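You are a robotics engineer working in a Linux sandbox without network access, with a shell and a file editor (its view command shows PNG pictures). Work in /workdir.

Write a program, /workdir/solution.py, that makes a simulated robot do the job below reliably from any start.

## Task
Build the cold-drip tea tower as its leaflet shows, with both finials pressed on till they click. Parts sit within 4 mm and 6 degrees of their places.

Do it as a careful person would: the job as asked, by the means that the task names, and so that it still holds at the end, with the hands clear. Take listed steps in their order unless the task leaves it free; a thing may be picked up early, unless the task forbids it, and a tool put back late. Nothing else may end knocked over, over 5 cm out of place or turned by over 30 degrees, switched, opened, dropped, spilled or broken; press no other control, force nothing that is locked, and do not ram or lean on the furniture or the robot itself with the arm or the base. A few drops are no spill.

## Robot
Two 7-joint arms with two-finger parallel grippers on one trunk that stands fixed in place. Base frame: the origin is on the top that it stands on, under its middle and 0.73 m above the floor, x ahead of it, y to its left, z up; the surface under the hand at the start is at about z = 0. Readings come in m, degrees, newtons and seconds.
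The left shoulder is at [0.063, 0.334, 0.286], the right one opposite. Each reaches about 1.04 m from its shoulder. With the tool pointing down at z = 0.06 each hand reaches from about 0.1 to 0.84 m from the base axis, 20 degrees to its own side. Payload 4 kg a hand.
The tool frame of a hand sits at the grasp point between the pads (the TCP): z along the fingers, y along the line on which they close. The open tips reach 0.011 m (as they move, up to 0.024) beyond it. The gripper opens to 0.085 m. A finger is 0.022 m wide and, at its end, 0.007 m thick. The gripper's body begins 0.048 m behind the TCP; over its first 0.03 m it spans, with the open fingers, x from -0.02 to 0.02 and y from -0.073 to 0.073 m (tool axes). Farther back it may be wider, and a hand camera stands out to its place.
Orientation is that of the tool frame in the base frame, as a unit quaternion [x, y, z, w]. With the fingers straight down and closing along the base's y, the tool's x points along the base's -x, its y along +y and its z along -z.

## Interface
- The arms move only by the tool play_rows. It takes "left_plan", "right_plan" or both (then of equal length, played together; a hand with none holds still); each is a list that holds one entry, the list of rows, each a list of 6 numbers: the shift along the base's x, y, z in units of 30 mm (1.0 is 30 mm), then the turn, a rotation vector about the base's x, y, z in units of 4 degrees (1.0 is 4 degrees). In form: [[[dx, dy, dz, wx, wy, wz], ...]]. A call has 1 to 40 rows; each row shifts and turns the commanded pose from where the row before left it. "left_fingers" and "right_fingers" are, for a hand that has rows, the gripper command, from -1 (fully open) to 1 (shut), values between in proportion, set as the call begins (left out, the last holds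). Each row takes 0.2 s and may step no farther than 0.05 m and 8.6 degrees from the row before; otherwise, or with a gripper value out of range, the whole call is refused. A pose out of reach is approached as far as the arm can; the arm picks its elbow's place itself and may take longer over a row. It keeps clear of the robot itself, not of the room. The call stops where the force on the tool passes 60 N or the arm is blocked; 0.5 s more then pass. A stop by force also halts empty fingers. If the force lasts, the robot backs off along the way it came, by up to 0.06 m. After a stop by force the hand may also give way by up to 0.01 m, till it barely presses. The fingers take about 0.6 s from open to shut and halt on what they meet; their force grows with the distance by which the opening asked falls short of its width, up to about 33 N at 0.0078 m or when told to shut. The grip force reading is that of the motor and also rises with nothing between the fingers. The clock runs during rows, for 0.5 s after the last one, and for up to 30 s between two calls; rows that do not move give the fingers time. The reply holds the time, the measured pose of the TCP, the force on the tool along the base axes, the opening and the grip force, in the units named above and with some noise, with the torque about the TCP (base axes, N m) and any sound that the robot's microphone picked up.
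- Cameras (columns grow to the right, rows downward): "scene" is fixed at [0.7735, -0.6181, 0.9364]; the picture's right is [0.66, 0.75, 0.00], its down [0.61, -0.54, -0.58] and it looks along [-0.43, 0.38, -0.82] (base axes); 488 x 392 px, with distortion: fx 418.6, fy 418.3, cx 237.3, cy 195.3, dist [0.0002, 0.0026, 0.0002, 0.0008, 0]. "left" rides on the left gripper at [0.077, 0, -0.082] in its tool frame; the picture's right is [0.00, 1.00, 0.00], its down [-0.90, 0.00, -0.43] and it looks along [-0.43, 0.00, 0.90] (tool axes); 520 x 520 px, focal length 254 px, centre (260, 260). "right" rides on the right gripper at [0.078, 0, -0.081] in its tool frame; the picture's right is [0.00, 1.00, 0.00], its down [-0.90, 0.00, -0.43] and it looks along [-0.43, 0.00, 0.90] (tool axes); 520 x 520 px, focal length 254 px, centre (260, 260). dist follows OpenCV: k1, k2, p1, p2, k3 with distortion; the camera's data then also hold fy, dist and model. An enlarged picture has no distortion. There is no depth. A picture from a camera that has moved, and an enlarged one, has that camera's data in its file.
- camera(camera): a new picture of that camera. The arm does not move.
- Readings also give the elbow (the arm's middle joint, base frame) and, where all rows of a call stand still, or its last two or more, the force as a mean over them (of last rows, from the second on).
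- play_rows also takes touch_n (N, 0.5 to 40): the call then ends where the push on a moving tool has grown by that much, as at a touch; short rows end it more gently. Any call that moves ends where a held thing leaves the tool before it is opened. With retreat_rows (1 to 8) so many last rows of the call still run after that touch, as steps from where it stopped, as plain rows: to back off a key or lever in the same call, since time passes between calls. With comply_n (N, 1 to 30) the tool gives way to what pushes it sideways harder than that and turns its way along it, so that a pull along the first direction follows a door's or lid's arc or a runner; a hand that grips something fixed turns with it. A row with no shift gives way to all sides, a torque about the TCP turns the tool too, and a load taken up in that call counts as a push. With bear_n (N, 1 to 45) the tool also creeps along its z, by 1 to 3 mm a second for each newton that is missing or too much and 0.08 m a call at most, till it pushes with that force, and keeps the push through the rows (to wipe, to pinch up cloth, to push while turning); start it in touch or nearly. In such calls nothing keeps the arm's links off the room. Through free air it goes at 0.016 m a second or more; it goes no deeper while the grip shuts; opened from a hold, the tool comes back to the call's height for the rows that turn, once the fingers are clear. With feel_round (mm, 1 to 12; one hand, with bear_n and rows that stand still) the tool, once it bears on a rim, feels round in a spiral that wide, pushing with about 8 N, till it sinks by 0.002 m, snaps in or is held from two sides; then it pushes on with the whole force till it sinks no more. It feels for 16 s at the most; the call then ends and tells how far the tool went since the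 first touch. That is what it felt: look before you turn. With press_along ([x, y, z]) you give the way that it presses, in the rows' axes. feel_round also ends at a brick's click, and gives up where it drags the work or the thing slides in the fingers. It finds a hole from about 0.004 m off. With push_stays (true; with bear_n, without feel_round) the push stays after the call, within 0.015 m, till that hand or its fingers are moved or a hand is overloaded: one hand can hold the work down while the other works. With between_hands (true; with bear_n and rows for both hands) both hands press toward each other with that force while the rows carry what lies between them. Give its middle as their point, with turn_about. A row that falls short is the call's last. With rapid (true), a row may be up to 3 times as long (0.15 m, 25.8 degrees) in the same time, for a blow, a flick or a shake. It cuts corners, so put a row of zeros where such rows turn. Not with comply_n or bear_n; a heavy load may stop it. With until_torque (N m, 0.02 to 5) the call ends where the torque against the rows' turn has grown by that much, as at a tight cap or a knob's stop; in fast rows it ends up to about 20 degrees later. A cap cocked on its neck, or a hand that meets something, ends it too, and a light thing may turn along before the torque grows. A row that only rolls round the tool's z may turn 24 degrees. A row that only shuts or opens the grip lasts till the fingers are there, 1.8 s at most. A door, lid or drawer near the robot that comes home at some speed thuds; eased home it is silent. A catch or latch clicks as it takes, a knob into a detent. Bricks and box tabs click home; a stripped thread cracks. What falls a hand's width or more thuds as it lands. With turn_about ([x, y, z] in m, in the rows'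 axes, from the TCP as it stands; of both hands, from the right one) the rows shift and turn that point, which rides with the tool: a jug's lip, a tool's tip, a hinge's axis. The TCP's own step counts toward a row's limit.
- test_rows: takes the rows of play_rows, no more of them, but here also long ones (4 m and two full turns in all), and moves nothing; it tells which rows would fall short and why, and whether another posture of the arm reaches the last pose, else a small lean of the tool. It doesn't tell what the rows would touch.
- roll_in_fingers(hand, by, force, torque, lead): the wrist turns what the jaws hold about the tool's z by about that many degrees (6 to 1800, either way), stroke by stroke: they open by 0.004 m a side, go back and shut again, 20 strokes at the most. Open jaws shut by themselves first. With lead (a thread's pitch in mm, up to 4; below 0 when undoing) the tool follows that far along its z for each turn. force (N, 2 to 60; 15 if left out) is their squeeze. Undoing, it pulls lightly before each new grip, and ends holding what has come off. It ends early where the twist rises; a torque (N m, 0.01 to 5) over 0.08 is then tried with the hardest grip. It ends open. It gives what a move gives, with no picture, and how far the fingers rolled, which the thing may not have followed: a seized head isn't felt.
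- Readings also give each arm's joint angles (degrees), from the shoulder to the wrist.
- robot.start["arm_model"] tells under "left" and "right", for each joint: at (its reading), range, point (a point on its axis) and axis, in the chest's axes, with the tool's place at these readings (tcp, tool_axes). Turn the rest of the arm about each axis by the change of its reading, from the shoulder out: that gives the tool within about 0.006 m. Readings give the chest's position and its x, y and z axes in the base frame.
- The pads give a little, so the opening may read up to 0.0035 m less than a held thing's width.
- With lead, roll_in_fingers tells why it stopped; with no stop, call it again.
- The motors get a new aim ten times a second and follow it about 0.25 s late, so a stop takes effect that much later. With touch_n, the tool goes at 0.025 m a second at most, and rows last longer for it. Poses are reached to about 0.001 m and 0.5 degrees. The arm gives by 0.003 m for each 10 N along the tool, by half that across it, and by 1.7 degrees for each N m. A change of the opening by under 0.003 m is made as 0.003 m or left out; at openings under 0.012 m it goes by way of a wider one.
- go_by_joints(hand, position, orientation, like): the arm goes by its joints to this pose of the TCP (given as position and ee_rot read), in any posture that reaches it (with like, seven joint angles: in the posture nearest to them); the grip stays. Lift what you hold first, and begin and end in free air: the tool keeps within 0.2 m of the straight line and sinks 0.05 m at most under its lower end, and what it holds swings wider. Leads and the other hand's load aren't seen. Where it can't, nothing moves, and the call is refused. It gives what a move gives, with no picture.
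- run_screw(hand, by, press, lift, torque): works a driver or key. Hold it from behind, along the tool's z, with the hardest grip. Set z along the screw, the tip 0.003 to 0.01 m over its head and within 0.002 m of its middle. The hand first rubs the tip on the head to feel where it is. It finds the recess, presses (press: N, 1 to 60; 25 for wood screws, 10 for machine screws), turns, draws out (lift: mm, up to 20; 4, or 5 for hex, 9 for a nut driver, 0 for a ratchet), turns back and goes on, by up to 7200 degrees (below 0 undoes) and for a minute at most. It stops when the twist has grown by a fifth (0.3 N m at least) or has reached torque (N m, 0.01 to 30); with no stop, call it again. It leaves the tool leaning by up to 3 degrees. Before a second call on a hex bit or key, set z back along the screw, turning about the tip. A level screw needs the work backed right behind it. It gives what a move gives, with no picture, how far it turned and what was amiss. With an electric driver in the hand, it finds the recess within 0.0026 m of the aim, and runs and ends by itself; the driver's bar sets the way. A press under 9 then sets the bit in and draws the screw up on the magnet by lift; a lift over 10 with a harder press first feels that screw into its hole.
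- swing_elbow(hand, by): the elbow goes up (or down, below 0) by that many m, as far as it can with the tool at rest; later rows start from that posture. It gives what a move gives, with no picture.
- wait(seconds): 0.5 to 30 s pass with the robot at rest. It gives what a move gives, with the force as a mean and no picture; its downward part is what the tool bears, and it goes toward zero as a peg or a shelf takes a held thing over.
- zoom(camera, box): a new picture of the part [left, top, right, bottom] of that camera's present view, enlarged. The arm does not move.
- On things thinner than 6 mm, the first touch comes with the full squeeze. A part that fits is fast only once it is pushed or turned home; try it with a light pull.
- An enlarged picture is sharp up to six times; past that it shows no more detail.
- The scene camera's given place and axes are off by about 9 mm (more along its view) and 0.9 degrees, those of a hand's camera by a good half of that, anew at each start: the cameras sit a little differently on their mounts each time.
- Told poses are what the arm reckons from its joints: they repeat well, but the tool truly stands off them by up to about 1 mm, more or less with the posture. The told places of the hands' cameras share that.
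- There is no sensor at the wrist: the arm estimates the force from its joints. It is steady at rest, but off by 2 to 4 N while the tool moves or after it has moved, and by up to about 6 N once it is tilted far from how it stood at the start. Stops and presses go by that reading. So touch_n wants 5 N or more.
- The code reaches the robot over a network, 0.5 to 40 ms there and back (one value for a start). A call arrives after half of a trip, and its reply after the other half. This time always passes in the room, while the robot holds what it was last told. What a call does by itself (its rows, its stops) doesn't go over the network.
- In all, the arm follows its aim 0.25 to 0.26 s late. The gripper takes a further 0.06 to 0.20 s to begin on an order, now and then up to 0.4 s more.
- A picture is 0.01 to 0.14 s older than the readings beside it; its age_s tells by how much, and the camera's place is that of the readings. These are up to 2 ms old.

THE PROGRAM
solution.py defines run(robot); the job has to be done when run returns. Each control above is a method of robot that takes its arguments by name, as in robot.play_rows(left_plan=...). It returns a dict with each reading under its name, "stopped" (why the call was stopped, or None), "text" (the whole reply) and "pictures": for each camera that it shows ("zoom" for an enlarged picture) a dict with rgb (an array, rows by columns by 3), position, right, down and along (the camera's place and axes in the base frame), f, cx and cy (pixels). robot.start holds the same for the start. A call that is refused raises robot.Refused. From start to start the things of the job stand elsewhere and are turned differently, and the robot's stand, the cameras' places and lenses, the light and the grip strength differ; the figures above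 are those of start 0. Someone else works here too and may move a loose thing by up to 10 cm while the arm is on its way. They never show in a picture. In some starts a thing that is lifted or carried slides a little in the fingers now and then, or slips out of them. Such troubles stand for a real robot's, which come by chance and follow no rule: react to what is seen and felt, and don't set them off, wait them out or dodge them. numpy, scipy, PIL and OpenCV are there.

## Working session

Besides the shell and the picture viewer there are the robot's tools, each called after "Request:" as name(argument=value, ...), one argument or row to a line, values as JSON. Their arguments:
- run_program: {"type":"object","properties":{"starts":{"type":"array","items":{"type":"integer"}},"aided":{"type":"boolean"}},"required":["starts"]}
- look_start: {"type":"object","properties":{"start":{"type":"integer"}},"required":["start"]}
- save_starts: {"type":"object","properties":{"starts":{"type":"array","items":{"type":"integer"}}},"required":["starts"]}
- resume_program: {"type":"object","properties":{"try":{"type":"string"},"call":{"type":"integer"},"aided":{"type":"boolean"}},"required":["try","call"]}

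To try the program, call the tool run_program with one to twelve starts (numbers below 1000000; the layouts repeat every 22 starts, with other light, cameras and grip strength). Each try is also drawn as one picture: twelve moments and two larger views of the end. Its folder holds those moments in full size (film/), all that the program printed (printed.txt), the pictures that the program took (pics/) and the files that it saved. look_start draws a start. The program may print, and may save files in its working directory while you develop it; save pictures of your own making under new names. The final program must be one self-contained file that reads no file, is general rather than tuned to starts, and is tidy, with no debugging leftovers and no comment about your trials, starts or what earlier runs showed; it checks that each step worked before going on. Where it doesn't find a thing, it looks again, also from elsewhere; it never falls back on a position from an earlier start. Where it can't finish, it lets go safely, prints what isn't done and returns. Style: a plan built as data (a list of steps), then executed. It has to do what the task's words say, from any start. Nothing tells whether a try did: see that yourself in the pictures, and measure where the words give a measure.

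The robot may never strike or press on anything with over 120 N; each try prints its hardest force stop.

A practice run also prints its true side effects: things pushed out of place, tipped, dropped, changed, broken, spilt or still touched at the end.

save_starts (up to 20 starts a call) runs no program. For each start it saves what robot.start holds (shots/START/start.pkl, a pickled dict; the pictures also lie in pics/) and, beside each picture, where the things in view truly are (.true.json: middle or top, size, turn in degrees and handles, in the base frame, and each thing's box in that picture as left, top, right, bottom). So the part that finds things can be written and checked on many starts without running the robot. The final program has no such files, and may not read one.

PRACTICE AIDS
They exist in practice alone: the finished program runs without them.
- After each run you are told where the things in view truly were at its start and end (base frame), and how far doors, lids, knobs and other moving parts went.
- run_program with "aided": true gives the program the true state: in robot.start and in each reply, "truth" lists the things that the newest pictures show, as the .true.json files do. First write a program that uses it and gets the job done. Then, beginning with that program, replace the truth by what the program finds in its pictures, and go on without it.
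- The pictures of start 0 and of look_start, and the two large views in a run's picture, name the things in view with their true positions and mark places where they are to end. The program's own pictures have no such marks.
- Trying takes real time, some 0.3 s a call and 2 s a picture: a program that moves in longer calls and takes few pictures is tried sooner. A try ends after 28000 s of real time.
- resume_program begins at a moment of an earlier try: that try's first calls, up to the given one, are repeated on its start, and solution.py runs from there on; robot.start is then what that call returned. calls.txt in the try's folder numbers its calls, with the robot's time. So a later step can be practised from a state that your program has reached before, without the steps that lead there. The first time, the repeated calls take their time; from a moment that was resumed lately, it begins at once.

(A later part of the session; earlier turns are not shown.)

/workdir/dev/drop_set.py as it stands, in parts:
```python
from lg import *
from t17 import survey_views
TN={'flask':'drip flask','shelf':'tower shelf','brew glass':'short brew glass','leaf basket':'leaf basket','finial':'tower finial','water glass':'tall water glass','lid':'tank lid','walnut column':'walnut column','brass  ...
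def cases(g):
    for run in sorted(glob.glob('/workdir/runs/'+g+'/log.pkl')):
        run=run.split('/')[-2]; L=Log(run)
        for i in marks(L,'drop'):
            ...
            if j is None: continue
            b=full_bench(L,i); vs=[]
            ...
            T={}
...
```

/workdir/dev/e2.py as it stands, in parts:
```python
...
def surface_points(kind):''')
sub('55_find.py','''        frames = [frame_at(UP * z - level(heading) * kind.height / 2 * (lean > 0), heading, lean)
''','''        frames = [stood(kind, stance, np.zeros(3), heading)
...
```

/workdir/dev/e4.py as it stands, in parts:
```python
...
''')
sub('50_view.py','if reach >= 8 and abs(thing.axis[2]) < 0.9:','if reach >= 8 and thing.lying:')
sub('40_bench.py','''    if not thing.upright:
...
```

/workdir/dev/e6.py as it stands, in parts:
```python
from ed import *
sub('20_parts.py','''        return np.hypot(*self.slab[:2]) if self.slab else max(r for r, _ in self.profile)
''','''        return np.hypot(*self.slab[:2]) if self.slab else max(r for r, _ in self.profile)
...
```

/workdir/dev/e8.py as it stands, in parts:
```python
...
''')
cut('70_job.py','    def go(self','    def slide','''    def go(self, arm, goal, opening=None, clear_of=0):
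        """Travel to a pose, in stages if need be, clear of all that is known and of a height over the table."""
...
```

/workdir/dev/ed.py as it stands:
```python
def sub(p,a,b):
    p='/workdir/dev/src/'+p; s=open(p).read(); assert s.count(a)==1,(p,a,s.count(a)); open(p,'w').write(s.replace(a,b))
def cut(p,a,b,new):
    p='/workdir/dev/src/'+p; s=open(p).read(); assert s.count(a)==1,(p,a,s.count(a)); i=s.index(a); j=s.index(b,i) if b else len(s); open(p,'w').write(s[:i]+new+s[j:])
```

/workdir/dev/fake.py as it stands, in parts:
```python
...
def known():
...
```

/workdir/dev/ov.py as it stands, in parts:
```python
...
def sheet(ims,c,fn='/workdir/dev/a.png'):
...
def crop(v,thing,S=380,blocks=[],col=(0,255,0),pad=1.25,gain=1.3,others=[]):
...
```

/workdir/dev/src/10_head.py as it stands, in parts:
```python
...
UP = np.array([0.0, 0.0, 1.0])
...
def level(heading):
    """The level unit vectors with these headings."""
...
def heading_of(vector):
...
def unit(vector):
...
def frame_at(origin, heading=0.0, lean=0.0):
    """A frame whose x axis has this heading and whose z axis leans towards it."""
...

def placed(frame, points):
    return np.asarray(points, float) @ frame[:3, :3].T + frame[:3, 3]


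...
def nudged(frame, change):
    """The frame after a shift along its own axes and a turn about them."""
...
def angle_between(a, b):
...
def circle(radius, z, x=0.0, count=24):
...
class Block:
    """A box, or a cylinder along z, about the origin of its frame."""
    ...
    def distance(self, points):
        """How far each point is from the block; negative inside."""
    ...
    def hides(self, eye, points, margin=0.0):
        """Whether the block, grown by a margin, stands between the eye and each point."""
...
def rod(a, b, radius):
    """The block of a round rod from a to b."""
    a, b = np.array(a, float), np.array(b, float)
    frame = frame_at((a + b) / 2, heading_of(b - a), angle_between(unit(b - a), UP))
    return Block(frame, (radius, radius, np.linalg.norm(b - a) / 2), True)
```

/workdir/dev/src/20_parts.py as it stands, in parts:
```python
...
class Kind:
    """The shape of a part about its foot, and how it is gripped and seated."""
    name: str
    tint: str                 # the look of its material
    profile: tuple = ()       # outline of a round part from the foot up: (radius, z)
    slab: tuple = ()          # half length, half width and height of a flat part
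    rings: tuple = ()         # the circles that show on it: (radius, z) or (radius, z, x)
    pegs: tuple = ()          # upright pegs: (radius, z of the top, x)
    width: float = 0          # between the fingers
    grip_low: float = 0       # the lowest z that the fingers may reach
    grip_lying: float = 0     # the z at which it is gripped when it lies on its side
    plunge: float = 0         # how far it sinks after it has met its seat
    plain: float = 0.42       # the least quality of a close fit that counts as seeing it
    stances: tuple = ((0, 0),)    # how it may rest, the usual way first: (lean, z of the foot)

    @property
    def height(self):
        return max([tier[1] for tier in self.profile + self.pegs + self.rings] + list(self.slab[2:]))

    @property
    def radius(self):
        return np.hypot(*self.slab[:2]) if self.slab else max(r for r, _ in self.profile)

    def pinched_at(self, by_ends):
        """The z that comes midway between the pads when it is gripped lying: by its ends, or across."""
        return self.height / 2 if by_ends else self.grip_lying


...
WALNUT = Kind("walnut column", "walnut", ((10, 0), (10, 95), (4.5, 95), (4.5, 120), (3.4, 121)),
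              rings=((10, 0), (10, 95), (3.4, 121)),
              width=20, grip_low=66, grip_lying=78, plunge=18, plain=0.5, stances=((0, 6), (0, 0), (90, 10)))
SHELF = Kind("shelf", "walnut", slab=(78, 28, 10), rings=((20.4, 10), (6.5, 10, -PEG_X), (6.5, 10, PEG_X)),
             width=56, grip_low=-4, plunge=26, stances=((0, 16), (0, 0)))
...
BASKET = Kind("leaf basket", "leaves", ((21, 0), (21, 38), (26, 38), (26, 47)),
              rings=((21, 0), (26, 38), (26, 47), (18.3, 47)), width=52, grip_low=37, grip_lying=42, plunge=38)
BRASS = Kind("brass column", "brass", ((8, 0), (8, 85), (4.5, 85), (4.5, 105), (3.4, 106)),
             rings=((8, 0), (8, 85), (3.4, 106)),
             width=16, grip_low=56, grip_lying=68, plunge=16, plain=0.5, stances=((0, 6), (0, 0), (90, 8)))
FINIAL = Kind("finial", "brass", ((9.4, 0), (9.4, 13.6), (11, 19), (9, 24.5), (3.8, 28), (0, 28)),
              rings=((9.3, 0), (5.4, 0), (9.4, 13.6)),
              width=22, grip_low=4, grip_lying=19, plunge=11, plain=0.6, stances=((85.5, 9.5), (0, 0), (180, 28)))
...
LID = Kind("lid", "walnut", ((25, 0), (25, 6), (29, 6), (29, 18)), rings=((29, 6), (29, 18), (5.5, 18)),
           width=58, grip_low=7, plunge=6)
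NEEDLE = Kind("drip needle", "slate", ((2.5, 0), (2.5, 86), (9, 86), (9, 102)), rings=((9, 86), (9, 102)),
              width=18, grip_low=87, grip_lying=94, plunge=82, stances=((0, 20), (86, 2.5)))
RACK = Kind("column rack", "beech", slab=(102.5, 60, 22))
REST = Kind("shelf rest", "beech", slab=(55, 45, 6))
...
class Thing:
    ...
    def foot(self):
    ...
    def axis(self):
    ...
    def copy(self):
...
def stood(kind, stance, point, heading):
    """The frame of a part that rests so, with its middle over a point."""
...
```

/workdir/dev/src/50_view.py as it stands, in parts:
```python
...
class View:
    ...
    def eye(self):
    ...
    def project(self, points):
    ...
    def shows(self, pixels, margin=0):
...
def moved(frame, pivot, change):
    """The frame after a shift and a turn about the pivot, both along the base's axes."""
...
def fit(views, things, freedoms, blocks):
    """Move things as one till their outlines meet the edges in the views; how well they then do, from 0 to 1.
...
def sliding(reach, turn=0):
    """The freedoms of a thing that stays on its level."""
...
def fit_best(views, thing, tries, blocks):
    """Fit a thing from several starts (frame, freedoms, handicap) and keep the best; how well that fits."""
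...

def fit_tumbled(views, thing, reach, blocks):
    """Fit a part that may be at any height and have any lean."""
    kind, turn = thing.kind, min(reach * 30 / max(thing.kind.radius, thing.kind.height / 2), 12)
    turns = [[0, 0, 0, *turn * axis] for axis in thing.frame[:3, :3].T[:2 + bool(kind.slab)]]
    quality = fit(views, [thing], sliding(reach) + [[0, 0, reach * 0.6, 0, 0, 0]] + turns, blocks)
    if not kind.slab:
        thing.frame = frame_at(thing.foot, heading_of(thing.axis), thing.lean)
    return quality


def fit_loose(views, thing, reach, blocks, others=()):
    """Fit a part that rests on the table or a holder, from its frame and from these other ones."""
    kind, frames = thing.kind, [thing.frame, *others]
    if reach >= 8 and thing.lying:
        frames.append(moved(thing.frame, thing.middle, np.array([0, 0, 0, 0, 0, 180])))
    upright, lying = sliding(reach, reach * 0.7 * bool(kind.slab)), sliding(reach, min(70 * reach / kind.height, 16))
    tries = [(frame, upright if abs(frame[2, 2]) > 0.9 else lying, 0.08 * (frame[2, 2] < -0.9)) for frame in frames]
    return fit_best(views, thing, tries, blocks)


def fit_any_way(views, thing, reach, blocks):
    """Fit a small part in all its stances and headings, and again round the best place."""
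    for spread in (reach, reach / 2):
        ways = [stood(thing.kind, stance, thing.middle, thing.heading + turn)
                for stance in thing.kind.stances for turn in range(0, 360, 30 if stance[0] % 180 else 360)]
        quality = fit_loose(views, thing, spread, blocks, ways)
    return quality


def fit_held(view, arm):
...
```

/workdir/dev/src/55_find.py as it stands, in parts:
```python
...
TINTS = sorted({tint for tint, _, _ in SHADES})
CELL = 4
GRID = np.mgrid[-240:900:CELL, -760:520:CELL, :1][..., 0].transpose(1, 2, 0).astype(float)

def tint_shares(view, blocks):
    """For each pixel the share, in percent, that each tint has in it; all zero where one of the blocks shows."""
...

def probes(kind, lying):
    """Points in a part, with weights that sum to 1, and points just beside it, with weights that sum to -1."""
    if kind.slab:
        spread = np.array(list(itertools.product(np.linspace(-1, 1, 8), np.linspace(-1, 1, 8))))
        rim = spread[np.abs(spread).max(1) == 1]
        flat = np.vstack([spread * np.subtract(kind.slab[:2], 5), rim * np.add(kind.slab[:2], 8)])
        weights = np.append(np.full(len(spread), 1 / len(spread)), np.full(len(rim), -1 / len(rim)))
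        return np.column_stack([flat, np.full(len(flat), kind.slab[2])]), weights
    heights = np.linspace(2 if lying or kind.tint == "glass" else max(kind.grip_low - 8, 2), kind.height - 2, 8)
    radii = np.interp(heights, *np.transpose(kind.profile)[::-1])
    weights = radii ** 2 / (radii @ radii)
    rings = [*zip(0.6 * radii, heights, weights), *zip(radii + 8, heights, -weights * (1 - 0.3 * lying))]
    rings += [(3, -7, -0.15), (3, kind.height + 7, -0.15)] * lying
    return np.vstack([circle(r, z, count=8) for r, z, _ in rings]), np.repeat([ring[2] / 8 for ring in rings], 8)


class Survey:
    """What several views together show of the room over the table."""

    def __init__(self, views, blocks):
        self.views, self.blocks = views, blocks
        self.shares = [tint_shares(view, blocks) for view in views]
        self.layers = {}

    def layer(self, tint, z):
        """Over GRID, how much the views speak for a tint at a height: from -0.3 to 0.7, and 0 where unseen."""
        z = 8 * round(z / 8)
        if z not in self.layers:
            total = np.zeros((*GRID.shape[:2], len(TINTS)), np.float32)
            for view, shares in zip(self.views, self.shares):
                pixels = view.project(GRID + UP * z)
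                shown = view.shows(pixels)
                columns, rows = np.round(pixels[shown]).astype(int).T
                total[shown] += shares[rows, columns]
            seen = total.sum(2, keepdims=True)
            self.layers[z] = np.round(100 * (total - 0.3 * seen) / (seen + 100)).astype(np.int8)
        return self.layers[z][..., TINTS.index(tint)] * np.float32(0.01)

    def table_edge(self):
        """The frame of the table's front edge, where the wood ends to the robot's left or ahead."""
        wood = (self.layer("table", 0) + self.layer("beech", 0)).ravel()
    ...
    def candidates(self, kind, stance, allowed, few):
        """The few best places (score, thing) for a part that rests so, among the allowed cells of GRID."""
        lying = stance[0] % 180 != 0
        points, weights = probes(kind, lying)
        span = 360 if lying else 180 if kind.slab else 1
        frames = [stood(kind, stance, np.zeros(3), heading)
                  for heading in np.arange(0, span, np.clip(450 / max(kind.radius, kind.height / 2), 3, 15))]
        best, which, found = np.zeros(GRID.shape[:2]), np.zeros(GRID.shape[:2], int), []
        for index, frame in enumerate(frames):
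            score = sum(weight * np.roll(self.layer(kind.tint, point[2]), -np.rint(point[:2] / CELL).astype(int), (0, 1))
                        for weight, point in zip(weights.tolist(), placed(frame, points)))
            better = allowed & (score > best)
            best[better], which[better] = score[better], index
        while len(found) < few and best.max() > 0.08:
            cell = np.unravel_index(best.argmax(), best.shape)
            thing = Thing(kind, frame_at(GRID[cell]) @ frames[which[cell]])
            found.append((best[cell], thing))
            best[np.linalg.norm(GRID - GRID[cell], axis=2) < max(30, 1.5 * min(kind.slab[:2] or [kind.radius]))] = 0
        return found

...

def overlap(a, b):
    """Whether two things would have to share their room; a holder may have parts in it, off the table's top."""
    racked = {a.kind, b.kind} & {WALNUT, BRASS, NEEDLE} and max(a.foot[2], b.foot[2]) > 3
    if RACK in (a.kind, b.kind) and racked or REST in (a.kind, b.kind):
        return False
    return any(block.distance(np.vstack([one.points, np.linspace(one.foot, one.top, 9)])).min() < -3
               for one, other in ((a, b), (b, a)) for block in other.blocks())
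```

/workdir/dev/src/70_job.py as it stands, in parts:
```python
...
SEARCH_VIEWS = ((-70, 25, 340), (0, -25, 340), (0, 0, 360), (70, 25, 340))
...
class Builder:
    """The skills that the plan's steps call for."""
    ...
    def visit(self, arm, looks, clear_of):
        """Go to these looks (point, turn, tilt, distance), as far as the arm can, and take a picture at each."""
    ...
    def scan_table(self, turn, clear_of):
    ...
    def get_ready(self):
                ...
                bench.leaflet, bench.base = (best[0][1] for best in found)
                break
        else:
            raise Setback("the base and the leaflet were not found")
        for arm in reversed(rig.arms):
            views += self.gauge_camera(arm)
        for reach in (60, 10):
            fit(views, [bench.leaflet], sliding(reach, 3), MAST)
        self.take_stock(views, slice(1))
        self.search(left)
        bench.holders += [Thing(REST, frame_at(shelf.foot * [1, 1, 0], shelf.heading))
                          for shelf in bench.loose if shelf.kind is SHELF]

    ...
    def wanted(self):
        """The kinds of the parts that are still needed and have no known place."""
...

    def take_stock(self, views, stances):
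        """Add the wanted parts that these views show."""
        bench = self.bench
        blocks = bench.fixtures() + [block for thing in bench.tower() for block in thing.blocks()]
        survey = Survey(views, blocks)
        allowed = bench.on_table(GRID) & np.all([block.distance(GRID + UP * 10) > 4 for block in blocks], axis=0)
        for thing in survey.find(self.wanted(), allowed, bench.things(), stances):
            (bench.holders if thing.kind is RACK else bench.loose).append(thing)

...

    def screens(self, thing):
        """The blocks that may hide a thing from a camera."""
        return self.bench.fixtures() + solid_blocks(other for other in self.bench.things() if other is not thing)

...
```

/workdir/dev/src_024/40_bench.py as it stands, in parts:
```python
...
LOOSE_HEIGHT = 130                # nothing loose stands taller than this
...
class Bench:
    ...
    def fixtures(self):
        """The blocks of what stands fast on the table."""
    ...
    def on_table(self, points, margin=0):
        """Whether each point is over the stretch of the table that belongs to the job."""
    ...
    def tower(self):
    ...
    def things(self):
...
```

View /workdir/dev/a.png

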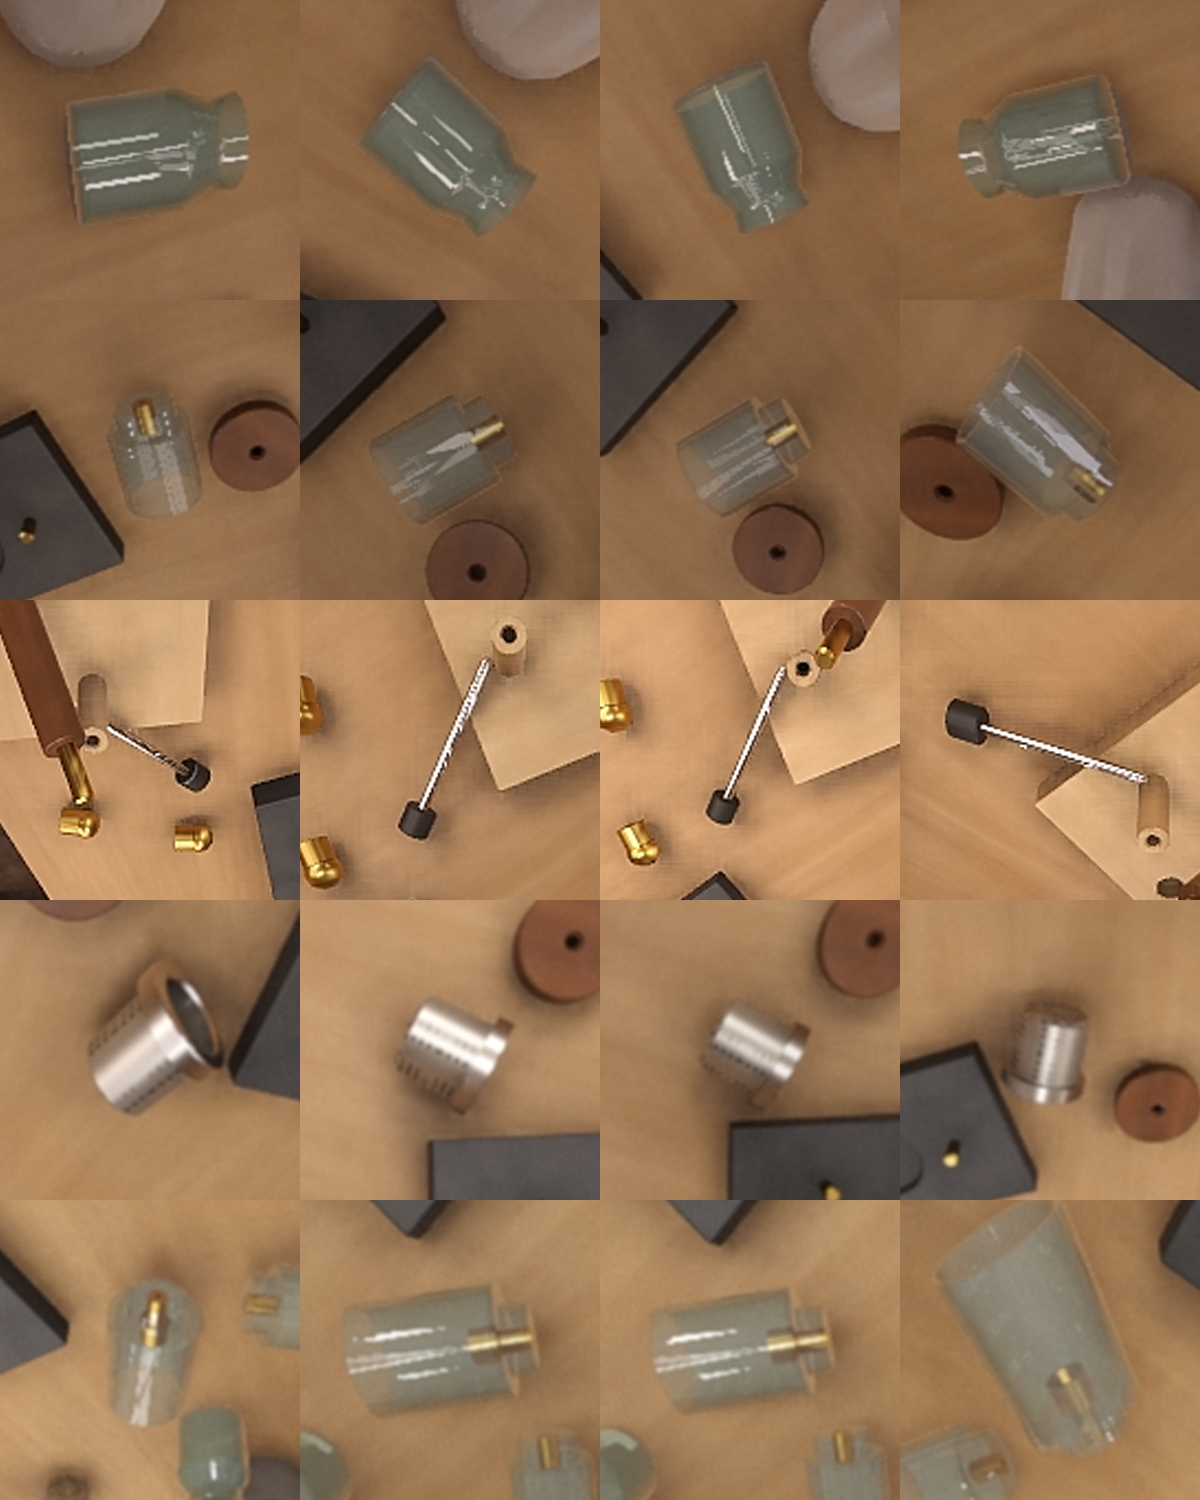

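```bash
cd /workdir/dev; python - <<'E'
from ed import *
cut('55_find.py','def probes(','def overlap','''def probes(kind, lying):
    """Points in a part, with weights that sum to 1, and points just beside it, with weights that sum to -1."""
    if kind.slab:
        spread = np.array(list(itertools.product(np.linspace(-1, 1, 8), np.linspace(-1, 1, 8))))
        rim = spread[np.abs(spread).max(1) == 1]
        flat = np.vstack([spread * np.subtract(kind.slab[:2], 5), rim * np.add(kind.slab[:2], 8)])
        weights = np.append(np.full(len(spread), 1 / len(spread)), np.full(len(rim), -1 / len(rim)))
        return np.column_stack([flat, np.full(len(flat), kind.slab[2])]), weights
    heights = np.linspace(2 if lying or kind.tint == "glass" else max(kind.grip_low - 8, 2), kind.height - 2, 8)
    radii = np.interp(heights, *np.transpose(kind.profile)[::-1])
    weights = radii / radii.sum() if lying else radii ** 2 / (radii @ radii)
    rings = [*zip(0.6 * radii, heights, weights), *zip(radii + 8, heights, -weights * (1 - 0.3 * lying))]
    rings += [(3, -7, -0.15), (3, kind.height + 7, -0.15)] * lying
    return np.vstack([circle(r, z, count=8) for r, z, _ in rings]), np.repeat([ring[2] / 8 for ring in rings], 8)


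class Survey:
    """What several views together show of the room over the table, besides some blocks that are known."""

    def __init__(self, views, blocks, screens=None):
        self.views, self.screens = views, blocks if screens is None else screens
        self.shares = [tint_shares(view, blocks) for view in views]
        self.layers = {}

    def layer(self, tint, z):
        """Over GRID, how much the views speak for a tint at a height: from -0.3 to 0.7, and 0 where unseen."""
        z = 8 * round(z / 8)
        if z not in self.layers:
            total = np.zeros((*GRID.shape[:2], len(TINTS)), np.float32)
            for view, shares in zip(self.views, self.shares):
                pixels = view.project(GRID + UP * z)
                shown = view.shows(pixels)
                columns, rows = np.round(pixels[shown]).astype(int).T
                total[shown] += shares[rows, columns]
            seen = total.sum(2, keepdims=True)
            votes = total @ TINT_GROUPS
            self.layers[z] = np.round(100 * (votes - 0.3 * seen) / (seen + 100)).astype(np.int8)
        return self.layers[z][..., GROUPS.index(tint)] * np.float32(0.01)

    def table_edge(self):
        """The frame of the table's front edge, where the wood ends to the robot's left or ahead."""
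        wood = (self.layer("table", 0) + self.layer("beech", 0)).ravel()
        seen = wood != 0
        drops = []
        for heading in range(10, 120):
            strips = np.clip(GRID.reshape(-1, 3)[seen] @ level(heading) // CELL, 0, 160).astype(int)
            summed = np.cumsum(np.bincount(strips, wood[seen] + 0.1, 161))
            drops += [(2 * summed[i] - summed[i - 10] - summed[i + 10], heading, i + 1) for i in range(60, 150)]
        _, heading, strip = max(drops)
        return frame_at(level(heading) * strip * CELL, heading - 90)

    def candidates(self, kind, stance, allowed, few):
        """The few best places (score, thing) for a part that rests so, among the allowed cells of GRID."""
        lying = stance[0] % 180 != 0
        (points, weights), tint = probes(kind, lying), kind.side_tint if lying else kind.tint
        span = 360 if lying else 180 if kind.slab else 1
        frames = [stood(kind, stance, np.zeros(3), heading)
                  for heading in np.arange(0, span, np.clip(450 / max(kind.radius, kind.height / 2), 3, 15))]
        best, which, found = np.zeros(GRID.shape[:2]), np.zeros(GRID.shape[:2], int), []
        for index, frame in enumerate(frames):
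            score = sum(weight * np.roll(self.layer(tint, point[2]), -np.rint(point[:2] / CELL).astype(int), (0, 1))
                        for weight, point in zip(weights.tolist(), placed(frame, points)))
            better = allowed & (score > best)
            best[better], which[better] = score[better], index
        while len(found) < few and best.max() > 0.08:
            cell = np.unravel_index(best.argmax(), best.shape)
            thing = Thing(kind, frame_at(GRID[cell]) @ frames[which[cell]])
            found.append((best[cell], thing))
            best[np.linalg.norm(GRID - GRID[cell], axis=2) < max(30, 1.5 * min(kind.slab[:2] or [kind.radius]))] = 0
        return found

    def tumbled(self, thing):
        """Near a thing, the place and attitude (score, thing) for which its tint speaks most."""
        kind, chance = thing.kind, np.random.default_rng(0)
        points, weights = probes(kind, True)
        points = points - UP * kind.height / 2
        volume = np.dstack([self.layer(kind.side_tint, z) for z in range(0, LOOSE_HEIGHT, 8)])
        middles, turns = np.tile(thing.middle, (1500, 1)), Rotation.identity(1500)
        for shift, turn in zip(np.geomspace(20, 1, 7), np.geomspace(90, 1.5, 7)):
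            middles = middles + chance.normal(0, shift, middles.shape)
            turns = Rotation.from_rotvec(chance.normal(0, turn, middles.shape), degrees=True) * turns
            spread = middles[:, None] + points @ turns.as_matrix().transpose(0, 2, 1)
            scores = map_coordinates(volume, ((spread - GRID[0, 0]) / [CELL, CELL, 8]).T, order=1).T @ weights
            best = np.argsort(-scores)[:50].repeat(30)
            middles, turns = middles[best], turns[best]
        return scores.max(), Thing(kind, aimed(middles[0], turns[0].apply(UP)) @ frame_at(-UP * kind.height / 2))

    def sharpest(self, point, few=7):
        """The few views that show a point the largest."""
        views = [view for view in self.views if view.shows(view.project(point), 10)
                 and not any(block.hides(view.eye, point) for block in view.fingers + self.screens)]
        return sorted(views, key=lambda view: np.linalg.norm(view.eye - point))[:few]

    def rated(self, kind, count, allowed, any_way):
        """Places (rating, thing) at which the views show a part, in its usual stance or in any way that it may fall."""
        places = [place for stance in kind.stances[:None if any_way else 1]
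                  for place in self.candidates(kind, stance, allowed, count + 3)]
        if any_way and kind in RODS:
            places += [self.tumbled(thing) for _, thing in sorted(places, key=lambda place: -place[0])[:count + 3]]
        for score, thing in places:
            if score > 0.15:
                quality = fit_loose(self.sharpest(thing.middle), thing, np.clip(kind.radius / 2, 8, 13), self.screens)
                if quality > 0.3:
                    yield quality + score / 4 - 0.08 * thing.tumbled, thing

    def find(self, kinds, allowed, known, any_way):
        """As many parts of these kinds as the views plainly show in the allowed cells, apart from the known things."""
        kinds, found = list(kinds), []
        rated = [pair for kind in dict.fromkeys(kinds) for pair in self.rated(kind, kinds.count(kind), allowed, any_way)]
        for _, thing in sorted(rated, key=lambda pair: -pair[0]):
            if thing.kind in kinds and not any(overlap(thing, other) for other in known + found):
                kinds.remove(thing.kind)
                found.append(thing)
        return found


''')
sub('55_find.py','''CELL = 4
''','''GROUPS = TINTS + ["not wood"]
TINT_GROUPS = np.column_stack([np.eye(len(TINTS)), [tint not in ("table", "beech") for tint in TINTS]])
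CELL = 4
''')
sub('55_find.py','{a.kind, b.kind} & {WALNUT, BRASS, NEEDLE}','{a.kind, b.kind} & RODS')
sub('20_parts.py','''    def pinched_at(''','''    @property
    def side_tint(self):
        """The look of it when it lies: glass and steel then take on many a colour."""
        return self.tint if self.tint in ("walnut", "brass") else "not wood"

    def pinched_at(''')
sub('20_parts.py','''RACK = Kind(''','''RODS = {WALNUT, BRASS, NEEDLE}    # they stand in the rack, and may come to lie on it in any way
RACK = Kind(''')
sub('20_parts.py','grip_lying=42, plunge=38)','grip_lying=42, plunge=38,\n              stances=((0, 0), (82.5, 20.8)))')
sub('10_head.py','''def placed(''','''def aimed(origin, axis):
    """A frame with this z axis and a level y axis."""
    return frame_at(origin, heading_of(axis), angle_between(unit(axis), UP))


def placed(''')
sub('10_head.py','''    frame = frame_at((a + b) / 2, heading_of(b - a), angle_between(unit(b - a), UP))
    return Block(frame, (radius''','''    return Block(aimed((a + b) / 2, b - a), (radius''')
cut('50_view.py','def fit_tumbled(','def fit_any_way','''def fit_tumbled(views, thing, reach, blocks):
    """Fit a rod that may be at any height and have any lean, and be farther off along its axis or end for end."""
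    def freedoms(frame, reach):
        turns = [[0, 0, 0, *axis * reach * 0.7] for axis in frame[:3, :2].T]
        return sliding(reach) + [[0, 0, reach * 0.6, 0, 0, 0]] + turns

    frames = [thing.frame]
    if reach >= 8:
        frames.append(nudged(thing.frame, np.array([0, 0, thing.kind.height, 0, 180, 0])))
        frames = [frame @ frame_at(UP * shift) for frame in frames if frame[2, 2] > -0.5 for shift in (-14, 0, 14)]
    fit_best(views, thing, [(frame, freedoms(frame, reach), 0) for frame in frames], blocks)
    quality = fit(views, [thing], freedoms(thing.frame, min(reach, 3)), blocks)
    thing.frame = aimed(thing.foot, thing.axis)
    return quality


def fit_loose(views, thing, reach, blocks, others=()):
    """Fit a part that rests on the table or a holder, from its frame and from these other ones."""
    kind, frames = thing.kind, [thing.frame, *others]
    if kind in RODS and thing.tumbled:
        return fit_tumbled(views, thing, reach, blocks)
    if reach >= 8 and thing.lying:
        frames.append(moved(thing.frame, thing.middle, np.array([0, 0, 0, 0, 0, 180])))
    upright, lying = sliding(reach, reach * 0.7 * bool(kind.slab)), sliding(reach, min(70 * reach / kind.height, 16))
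    tries = [(frame, upright if abs(frame[2, 2]) > 0.9 else lying, 0.08 * (frame[2, 2] < -0.9)) for frame in frames]
    return fit_best(views, thing, tries, blocks)


''')
cut('70_job.py','    def take_stock(','    def screens','''    def take_stock(self, views, any_way):
        """Add the wanted parts that these views show, in their usual stances or in any way."""
        bench = self.bench
        blocks = bench.fixtures() + [block for thing in bench.tower() + bench.loose for block in thing.blocks()]
        allowed = bench.on_table(GRID) & np.all([block.distance(GRID + UP * 10) > 4 for block in blocks], axis=0)
        survey = Survey(views, blocks, self.screens(None))
        for thing in survey.find(self.wanted(), allowed, bench.things(), any_way):
            (bench.holders if thing.kind is RACK else bench.loose).append(thing)

    def search(self, arm, near=None):
        """Look for the wanted parts: round the place where one was last seen, then all over the table."""
        views = []
        if near is not None:
            views += self.visit(arm, [(near * [1, 1, 0], *wish) for wish in SEARCH_VIEWS], LOOSE_HEIGHT)
            self.take_stock(views, True)
        for turn in (50, -50):
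            if set(self.wanted()) - {RACK}:
                views += self.scan_table(turn, LOOSE_HEIGHT)
                self.take_stock(views, True)

''')
sub('70_job.py','self.take_stock(views, slice(1))','self.take_stock(views, False)')
E
cat layouts.py | head -20
cat > t36.py <<'E'
from drop_set import *
ims=[]
only=sys.argv[2:]
for run,i,kind,near,b,vs,T in cases(sys.argv[1]):
    if only and kind.name.split()[0] not in only: continue
    if not only and kind in (SHELF,LID): continue
    ts=sorted(T.values(),key=lambda ts:np.linalg.norm(np.array(ts[0]['centre'][:2])*1000-near[:2]))
    allT=[t for v in vs[-1:] for t in v.truth]
    stand=[o for o in b.loose if o.foot[2]!=0 and o.kind not in RODS and o.kind not in (SHELF,FINIAL)]
    B=Builder.__new__(Builder); B.bench=b; B.wanted=lambda:[kind]; n=len(b.loose); t0=time.time()
    B.take_stock(vs,True); new=b.loose[n:]
    if not new: print(run[-2:],i,'%-13s'%kind.name,'NOT FOUND',[(t[-1]['centre'],t[-1]['tilt']) for t in ts]); continue
    x=new[0]; tt=min(ts,key=lambda t:np.linalg.norm(np.array(t[-1]['centre'])*1000-x.middle),default=None)
    if tt is None: print(run[-2:],i,kind.name,'FALSE',x.middle); continue
    t=tt[-1]; c=np.array(t['centre'])*1000; s=Survey([],[],B.screens(x)); s.views=vs; q=fit(s.sharpest(x.middle),[x.copy()],sliding(0.5),s.screens)
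    print(run[-2:],i,'%-13s'%kind.name,'tilt',t['tilt'],'moving' if tt[0]['centre']!=t['centre'] else '','| q %.2f'%q,(x.middle-c).round(1),'lean %.0f'%x.lean,'T'*x.tumbled,'%.1fs'%(time.time()-t0))
    ims.append(crop(s.sharpest(x.middle)[0] if s.sharpest(x.middle) else vs[0],x,S=260,gain=1.1,pad=1.5))
sheet(ims[:36],6)
E
python t36.py '025*'
```

```text
import json,pickle,glob,numpy as np,time
src=''.join(open(f).read() for f in sorted(glob.glob('/workdir/dev/src/[1-7]*.py')))
exec(compile(src,'src','exec'))
NAMES={'tower base':BASE,'drip flask':FLASK,'walnut column':WALNUT,'brass column':BRASS,'tower shelf':SHELF,'short brew glass':BREW,'leaf basket':BASKET,'tall water glass':WATER,'tank lid':LID,'drip needle':NEEDLE,'tower finial':FINIAL}
def thing_of(t):
    k=NAMES[t['name']]; c=np.array(t['centre'])*1000.
    f=frame_at(c,t['yaw']+180,t['tilt']) if t['tilt']>30 else frame_at(c,t['yaw'])
    f[:3,3]=c-f[:3,2]*k.height/2
    return Thing(k,f)
def truth_of(s):
    th={}
    for c in ['scene','left','right']:
        for t in json.load(open(f'/workdir/shots/{s}/pics/000_{c}.true.json'))['things']:
            th[(t['name'],tuple(t['centre']))]=t
    return list(th.values())
def holders_of(loose):
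    n=[t for t in loose if t.kind is NEEDLE][0]; cols=[t for t in loose if t.kind in (WALNUT,BRASS)]
    h=heading_of(n.frame[:3,0]); c=n.foot*[1,1,0]-level(h)*73
    sh=[t for t in loose if t.kind is SHELF]
    return [Thing(RACK,frame_at(c,h)),Thing(REST,frame_at((sh[0].foot+sh[1].foot)/2*[1,1,0],heading_of(sh[0].frame[:3,0])))]
22 124 flask         tilt 90  | q 0.42 [0.6 1.3 0. ] lean 90  3.1s
22 196 brew glass    tilt 90  | q 0.46 [0.2 2.1 0. ] lean 90  3.1s
22 232 leaf basket   tilt 0  | q 0.66 [ 0.5  0.9 -0.5] lean 0  3.0s
22 334 finial        tilt 85  | q 0.63 [ 1.5  1.1 -0.4] lean 86  2.3s
22 399 finial        tilt 84  | q 0.65 [ 1.1  1.  -0.4] lean 86  2.3s
22 434 water glass   tilt 0  | q 0.47 [0.5 0.5 0. ] lean 0  3.0s
22 508 walnut column tilt 35  | q 0.76 [ 0.9  0.1 -0.6] lean 35 T 6.2s
22 543 walnut column tilt 109  | q 0.75 [ 0.4  0.4 -0.9] lean 108 T 8.1s
22 578 brass column  tilt 90  | q 0.62 [ 1.   0.7 -0.9] lean 90 T 8.1s
22 613 brass column  tilt 90  | q 0.53 [-15.5  15.8   4.7] lean 91 T 8.4s
22 648 drip needle   tilt 101  | q 0.75 [  82.  -254.1  -14.6] lean 90 T 7.5s
24 123 flask         tilt 90  | q 0.47 [0.4 0.4 0. ] lean 90  3.5s
24 197 brew glass    tilt 90  | q 0.45 [0.3 0.2 0. ] lean 90  3.1s
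24 234 leaf basket   tilt 0  | q 0.60 [-0.1  0.7 -0.5] lean 0  3.1s
24 340 finial        tilt 84  | q 0.72 [-0.2  1.  -0.4] lean 86  2.4s
24 405 finial        tilt 84  | q 0.53 [-0.3  0.6 -0.4] lean 86  2.5s
24 440 water glass   tilt 0  | q 0.50 [-0.6  1.3  0. ] lean 0  3.1s
24 513 walnut column tilt 90  | q 0.74 [ 1.1  1.5 -1.2] lean 90 T 7.7s
24 548 walnut column tilt 90  | q 0.38 [-267.1  -40.5  723.1] lean 96 T 5.3s
24 583 brass column  tilt 0  | q 0.74 [0.1 1.4 0.3] lean 0 T 5.9s
24 618 brass column  tilt 11  | q 0.72 [ 0.4  1.  -3.1] lean 10 T 5.9s
24 653 drip needle   tilt 1  | q 0.60 [0.5 2.2 0. ] lean 0  6.5s
26 129 flask         tilt 0  | q 0.40 [-0.2 -0.7  0. ] lean 0  3.0s
26 204 brew glass    tilt 0  | q 0.53 [-0.6 -0.8  0. ] lean 0  3.0s
26 240 leaf basket   tilt 82  | q 0.47 [-0.9  0.3 -0.1] lean 82  2.6s
26 343 finial        tilt 84  | q 0.61 [-0.9 -0.  -0.4] lean 86  2.1s
26 445 finial        tilt 84  | q 0.69 [-0.3 -1.  -0.4] lean 86  2.1s
26 483 water glass   tilt 0  | q 0.43 [-0.5 -0.1  0. ] lean 0  3.1s
26 556 walnut column tilt 36  | q 0.69 [-1.   0.2 -3.2] lean 36 T 6.1s
26 591 walnut column NOT FOUND [([0.677, -0.198, 0.065], 37), ([1.061, 0.368, -0.72], 90)]
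26 626 brass column  tilt 90  | q 0.00 [ 4.3 -2.8 -7.5] lean 89 T 7.2s
26 661 brass column  tilt 101  | q 0.55 [-0.3  0.4 -1.2] lean 101 T 7.7s
26 696 drip needle   tilt 1  | q 0.55 [0.2 1.  0. ] lean 0  4.0s
28 123 flask         tilt 0  | q 0.45 [-0.1 -0.6  0. ] lean 0  2.8s
28 197 brew glass    tilt 90  | q 0.46 [ 0.4 -1.   0. ] lean 90  2.9s
28 234 leaf basket   tilt 82  | q 0.50 [ 0.8  0.4 -0.1] lean 83  2.4s
28 334 finial        tilt 84  | q 0.68 [ 0.4  0.8 -0.4] lean 86  2.2s
28 399 finial        tilt 84  | q 0.46 [ 1.6 -2.1 -0.4] lean 86  2.2s
28 436 water glass   tilt 90  | q 0.46 [-0.1 -0.4  0. ] lean 90  3.2s
28 509 walnut column tilt 48  | q 0.36 [ -3.3 -11.9   8.5] lean 0  5.9s
28 544 walnut column tilt 48  | q 0.49 [-764.1 -205.   -48. ] lean 90  5.4s
28 579 brass column  tilt 90  | q 0.62 [ 0.4 -0.1 -1.7] lean 87 T 6.7s
28 619 brass column  tilt 90  | q 0.55 [-0.2  6.4  0. ] lean 90  8.5s
28 654 drip needle   tilt 0  | q 0.58 [ 26.9 -41.7 -47.4] lean 90 T 5.5s
```

```bash
cd /workdir/dev; python - <<'E'
from ed import *
cut('55_find.py','    def tumbled(self, thing):','    def sharpest','''    def votes(self, tint, points):
        """How much the views speak for a tint at each point."""
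        volume = np.dstack([self.layer(tint, z) for z in range(0, LOOSE_HEIGHT, LAYER)])
        return map_coordinates(volume, ((points - GRID[0, 0]) / [CELL, CELL, LAYER]).T, order=1).T

    def tumbled(self, thing):
        """Near a rod, the place and attitude (score, thing) for which its tint speaks most."""
        kind, chance = thing.kind, np.random.default_rng(0)
        points, weights = probes(kind, True)
        points = points - UP * kind.height / 2
        middles, turns = np.tile(thing.middle, (1500, 1)), Rotation.identity(1500)
        for shift, turn in zip(np.geomspace(20, 1, 7), np.geomspace(90, 1.5, 7)):
            middles = middles + chance.normal(0, shift, middles.shape)
            turns = Rotation.from_rotvec(chance.normal(0, turn, middles.shape), degrees=True) * turns
            spread = middles[:, None] + points @ turns.as_matrix().transpose(0, 2, 1)
            scores = self.votes(kind.side_tint, spread) @ weights
            best = np.argsort(-scores)[:50].repeat(30)
            middles, turns = middles[best], turns[best]
        return scores.max(), Thing(kind, aimed(middles[0], turns[0].apply(UP)) @ frame_at(-UP * kind.height / 2))

''')
cut('55_find.py','''        for score, thing in places:
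''','    def find(','''        points, weights = probes(kind, False)
        for score, thing in places:
            if score > 0.15:
                quality = fit_loose(self.sharpest(thing.middle), thing, np.clip(kind.radius / 2, 8, 13), self.screens)
                if any_way and kind in RODS:          # any straight edge fits a rod, so its upper end must bear it out
                    score = self.votes(kind.tint, placed(thing.frame, points)) @ weights
                if quality > 0.3 and score > 0.15:
                    yield quality + score / 4 - 0.08 * thing.tumbled, thing

''')
sub('55_find.py','z = 8 * round(z / 8)','z = LAYER * round(z / LAYER)')
sub('55_find.py','CELL = 4\n','CELL, LAYER = 4, 8\n')
E
sed -i 's/    B=Builder.__new__/    if kind in RODS: b.loose=[o for o in b.loose if o.kind not in RODS or not o.tumbled]\n    B=Builder.__new__/' t36.py; python t36.py '025*' walnut brass drip
```

```text
22 508 walnut column tilt 35  | q 0.76 [ 0.9  0.1 -0.6] lean 35 T 5.7s
22 543 walnut column tilt 109  | q 0.75 [ 0.4  0.4 -0.9] lean 108 T 6.9s
22 578 brass column  tilt 90  | q 0.57 [ 1.4  0.3 -4.2] lean 87 T 7.0s
22 613 brass column  tilt 90  | q 0.58 [-18.1  -6.7  -2.6] lean 90 T 7.9s
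22 648 drip needle   NOT FOUND [([0.495, -0.204, 0.019], 101)]
24 513 walnut column tilt 90  | q 0.74 [ 1.1  1.5 -1.2] lean 90 T 7.6s
24 548 walnut column NOT FOUND [([0.76, 0.507, -0.72], 90), ([0.335, 1.134, -0.72], 90)]
24 583 brass column  tilt 0  | q 0.74 [0.1 1.4 0. ] lean 0 T 5.2s
24 618 brass column  tilt 0  | q 0.67 [  0.1   1.6 -14. ] lean 0  5.1s
24 653 drip needle   tilt 1  | q 0.60 [0.5 2.2 0. ] lean 0  6.2s
26 556 walnut column tilt 36  | q 0.69 [-1.   0.2 -3.2] lean 36 T 6.2s
26 591 walnut column tilt 37  | q 0.70 [-0.8 -0.2 -2.2] lean 36 T 5.8s
26 626 brass column  tilt 90  | q 0.00 [ 4.3 -2.8 -7.5] lean 89 T 7.0s
26 661 brass column  tilt 101  | q 0.56 [-0.3  0.4 -1.2] lean 101 T 7.2s
26 696 drip needle   tilt 1  | q 0.55 [0.2 1.  0. ] lean 0  5.6s
28 509 walnut column tilt 48  | q 0.36 [ -3.3 -11.9   8.5] lean 0  5.9s
28 544 walnut column NOT FOUND [([0.631, 0.268, 0.058], 48), ([0.577, 0.729, -0.72], 90)]
28 579 brass column  tilt 90  | q 0.62 [ 0.4 -0.1 -1.7] lean 87 T 6.3s
28 619 brass column  tilt 90  | q 0.64 [ 0.5  0.1 -0.2] lean 90 T 7.6s
28 654 drip needle   tilt 0  | q 0.55 [-0.5 -0.3  0. ] lean 0  5.3s
```

View /workdir/dev/a.png

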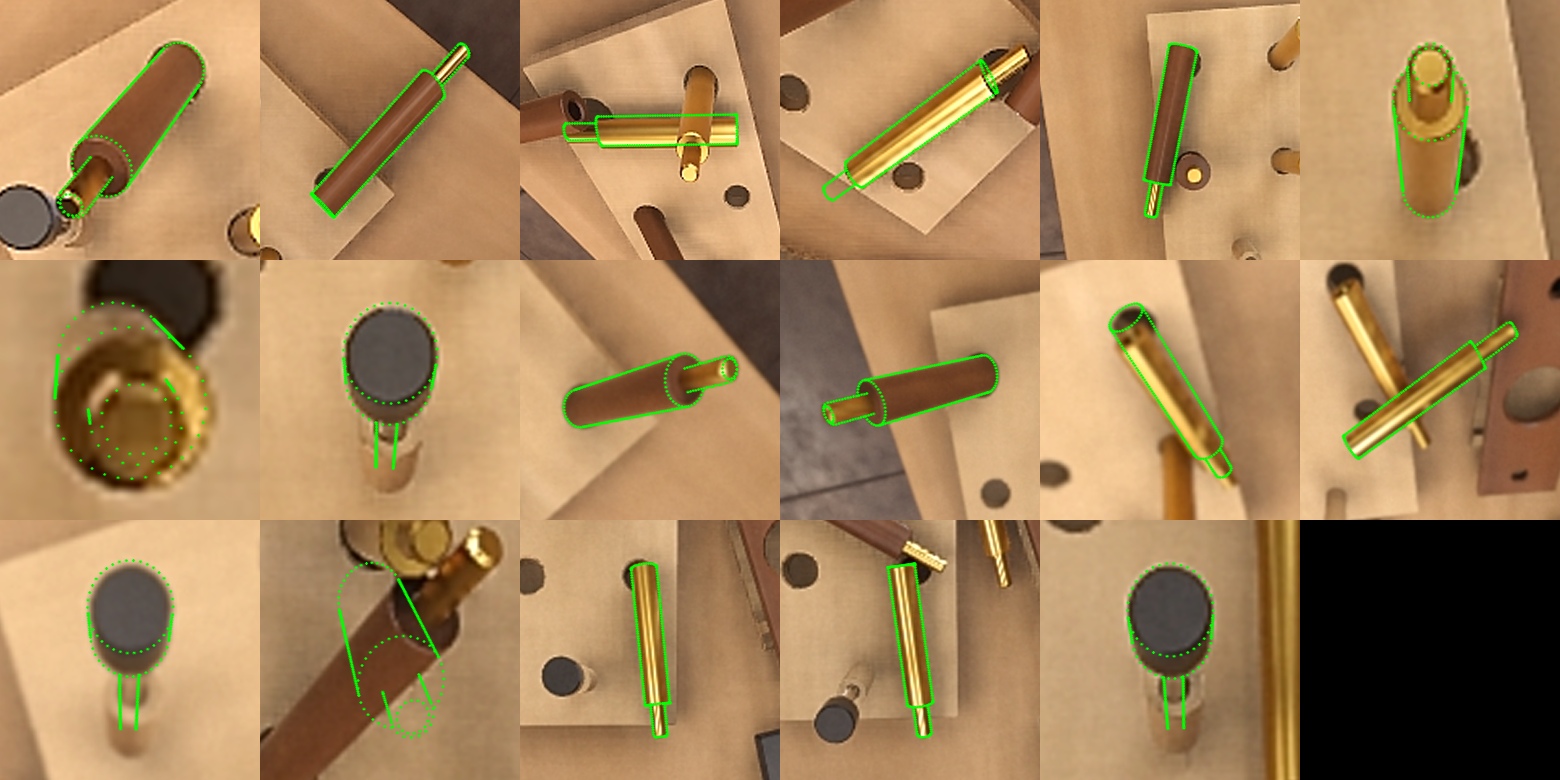

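```bash
cd /workdir/dev; python - <<'E'
from ed import *
sub('55_find.py','def probes(kind, lying):','def probes(kind, lying, stress=2):')
sub('55_find.py','''    """Points in a part, with weights that sum to 1, and points just beside it, with weights that sum to -1."""''',
'''    """Points in a part, with weights that sum to 1, and points just beside it, with weights that sum to -1.

    The weights grow with a power of the part's radius there.
    """''')
sub('55_find.py','weights = radii / radii.sum() if lying else radii ** 2 / (radii @ radii)','weights = radii ** stress / (radii ** stress).sum()')
sub('55_find.py','(points, weights), tint = probes(kind, lying), kind.side_tint if lying else kind.tint','''points, weights = probes(kind, lying)
        tint = "not wood" if lying and kind.tint in ("glass", "leaves") else kind.tint''')
cut('20_parts.py','''    @property
    def side_tint''','    def pinched_at(','')
cut('55_find.py','    def tumbled(self, thing):','    def sharpest','''    def tumbled(self, thing):
        """A rod near this one, in the place and attitude in which it best covers what is not wood."""
        kind, chance = thing.kind, np.random.default_rng(0)
        (points, weights), grip = probes(kind, True, 1), UP * kind.grip_lying
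        pivots, turns = np.tile(placed(thing.frame, grip), (1500, 1)), Rotation.identity(1500)
        for shift, turn in zip(np.geomspace(20, 1, 7), np.geomspace(90, 1.5, 7)):
            pivots = pivots + chance.normal(0, shift, pivots.shape)
            turns = Rotation.from_rotvec(chance.normal(0, turn, pivots.shape), degrees=True) * turns
            spread = pivots[:, None] + (points - grip) @ turns.as_matrix().transpose(0, 2, 1)
            best = np.argsort(-self.votes("not wood", spread) @ weights)[:50].repeat(30)
            pivots, turns = pivots[best], turns[best]
        return Thing(kind, aimed(pivots[0], turns[0].apply(UP)) @ frame_at(-grip))

''')
sub('55_find.py','''            places += [self.tumbled(thing) for _, thing in sorted(places, key=lambda place: -place[0])[:count + 3]]''',
'''            best = sorted(places, key=lambda place: -place[0])[:count + 3]
            places += [(score, self.tumbled(thing)) for score, thing in best]''')
E
python t36.py '025*' walnut brass drip
```

```text
22 508 walnut column tilt 35  | q 0.76 [ 0.9  0.1 -0.6] lean 35 T 5.5s
22 543 walnut column tilt 109  | q 0.75 [ 0.4  0.4 -0.9] lean 108 T 6.3s
22 578 brass column  tilt 90  | q 0.62 [ 1.   0.7 -0.9] lean 90 T 6.3s
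22 613 brass column  tilt 90  | q 0.61 [ 0.8  0.7 -1.3] lean 90 T 7.2s
22 648 drip needle   NOT FOUND [([0.495, -0.204, 0.019], 101)]
24 513 walnut column tilt 90  | q 0.74 [ 1.1  1.5 -1.2] lean 90 T 5.0s
24 548 walnut column NOT FOUND [([0.76, 0.507, -0.72], 90), ([0.335, 1.134, -0.72], 90)]
24 583 brass column  tilt 0  | q 0.73 [ 0.1  1.4 -0.1] lean 0 T 4.8s
24 618 brass column  tilt 0  | q 0.67 [  0.1   1.6 -14. ] lean 0  4.7s
24 653 drip needle   tilt 1  | q 0.60 [0.5 2.2 0. ] lean 0  2.9s
26 556 walnut column tilt 36  | q 0.70 [-1.   0.2 -3.3] lean 36 T 5.5s
26 591 walnut column tilt 37  | q 0.70 [-0.8 -0.2 -2.2] lean 36 T 5.8s
26 626 brass column  tilt 90  | q 0.00 [ 16.7 -12.6  -7.1] lean 89 T 6.7s
26 661 brass column  tilt 90  | q 0.46 [ 0.3 -0.4 -0.8] lean 90 T 6.1s
26 696 drip needle   tilt 1  | q 0.55 [0.2 1.  0. ] lean 0  4.4s
28 509 walnut column tilt 48  | q 0.36 [ -3.3 -11.9   8.5] lean 0  5.4s
28 544 walnut column NOT FOUND [([0.631, 0.268, 0.058], 48), ([0.577, 0.729, -0.72], 90)]
28 579 brass column  tilt 90  | q 0.64 [ 0.6 -0.2 -0.1] lean 90 T 6.1s
28 619 brass column  NOT FOUND [([0.589, 0.199, 0.008], 90), ([0.507, 0.259, 0.028], 90)]
28 654 drip needle   tilt 0  | q 0.55 [-0.5 -0.3  0. ] lean 0  5.4s
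```

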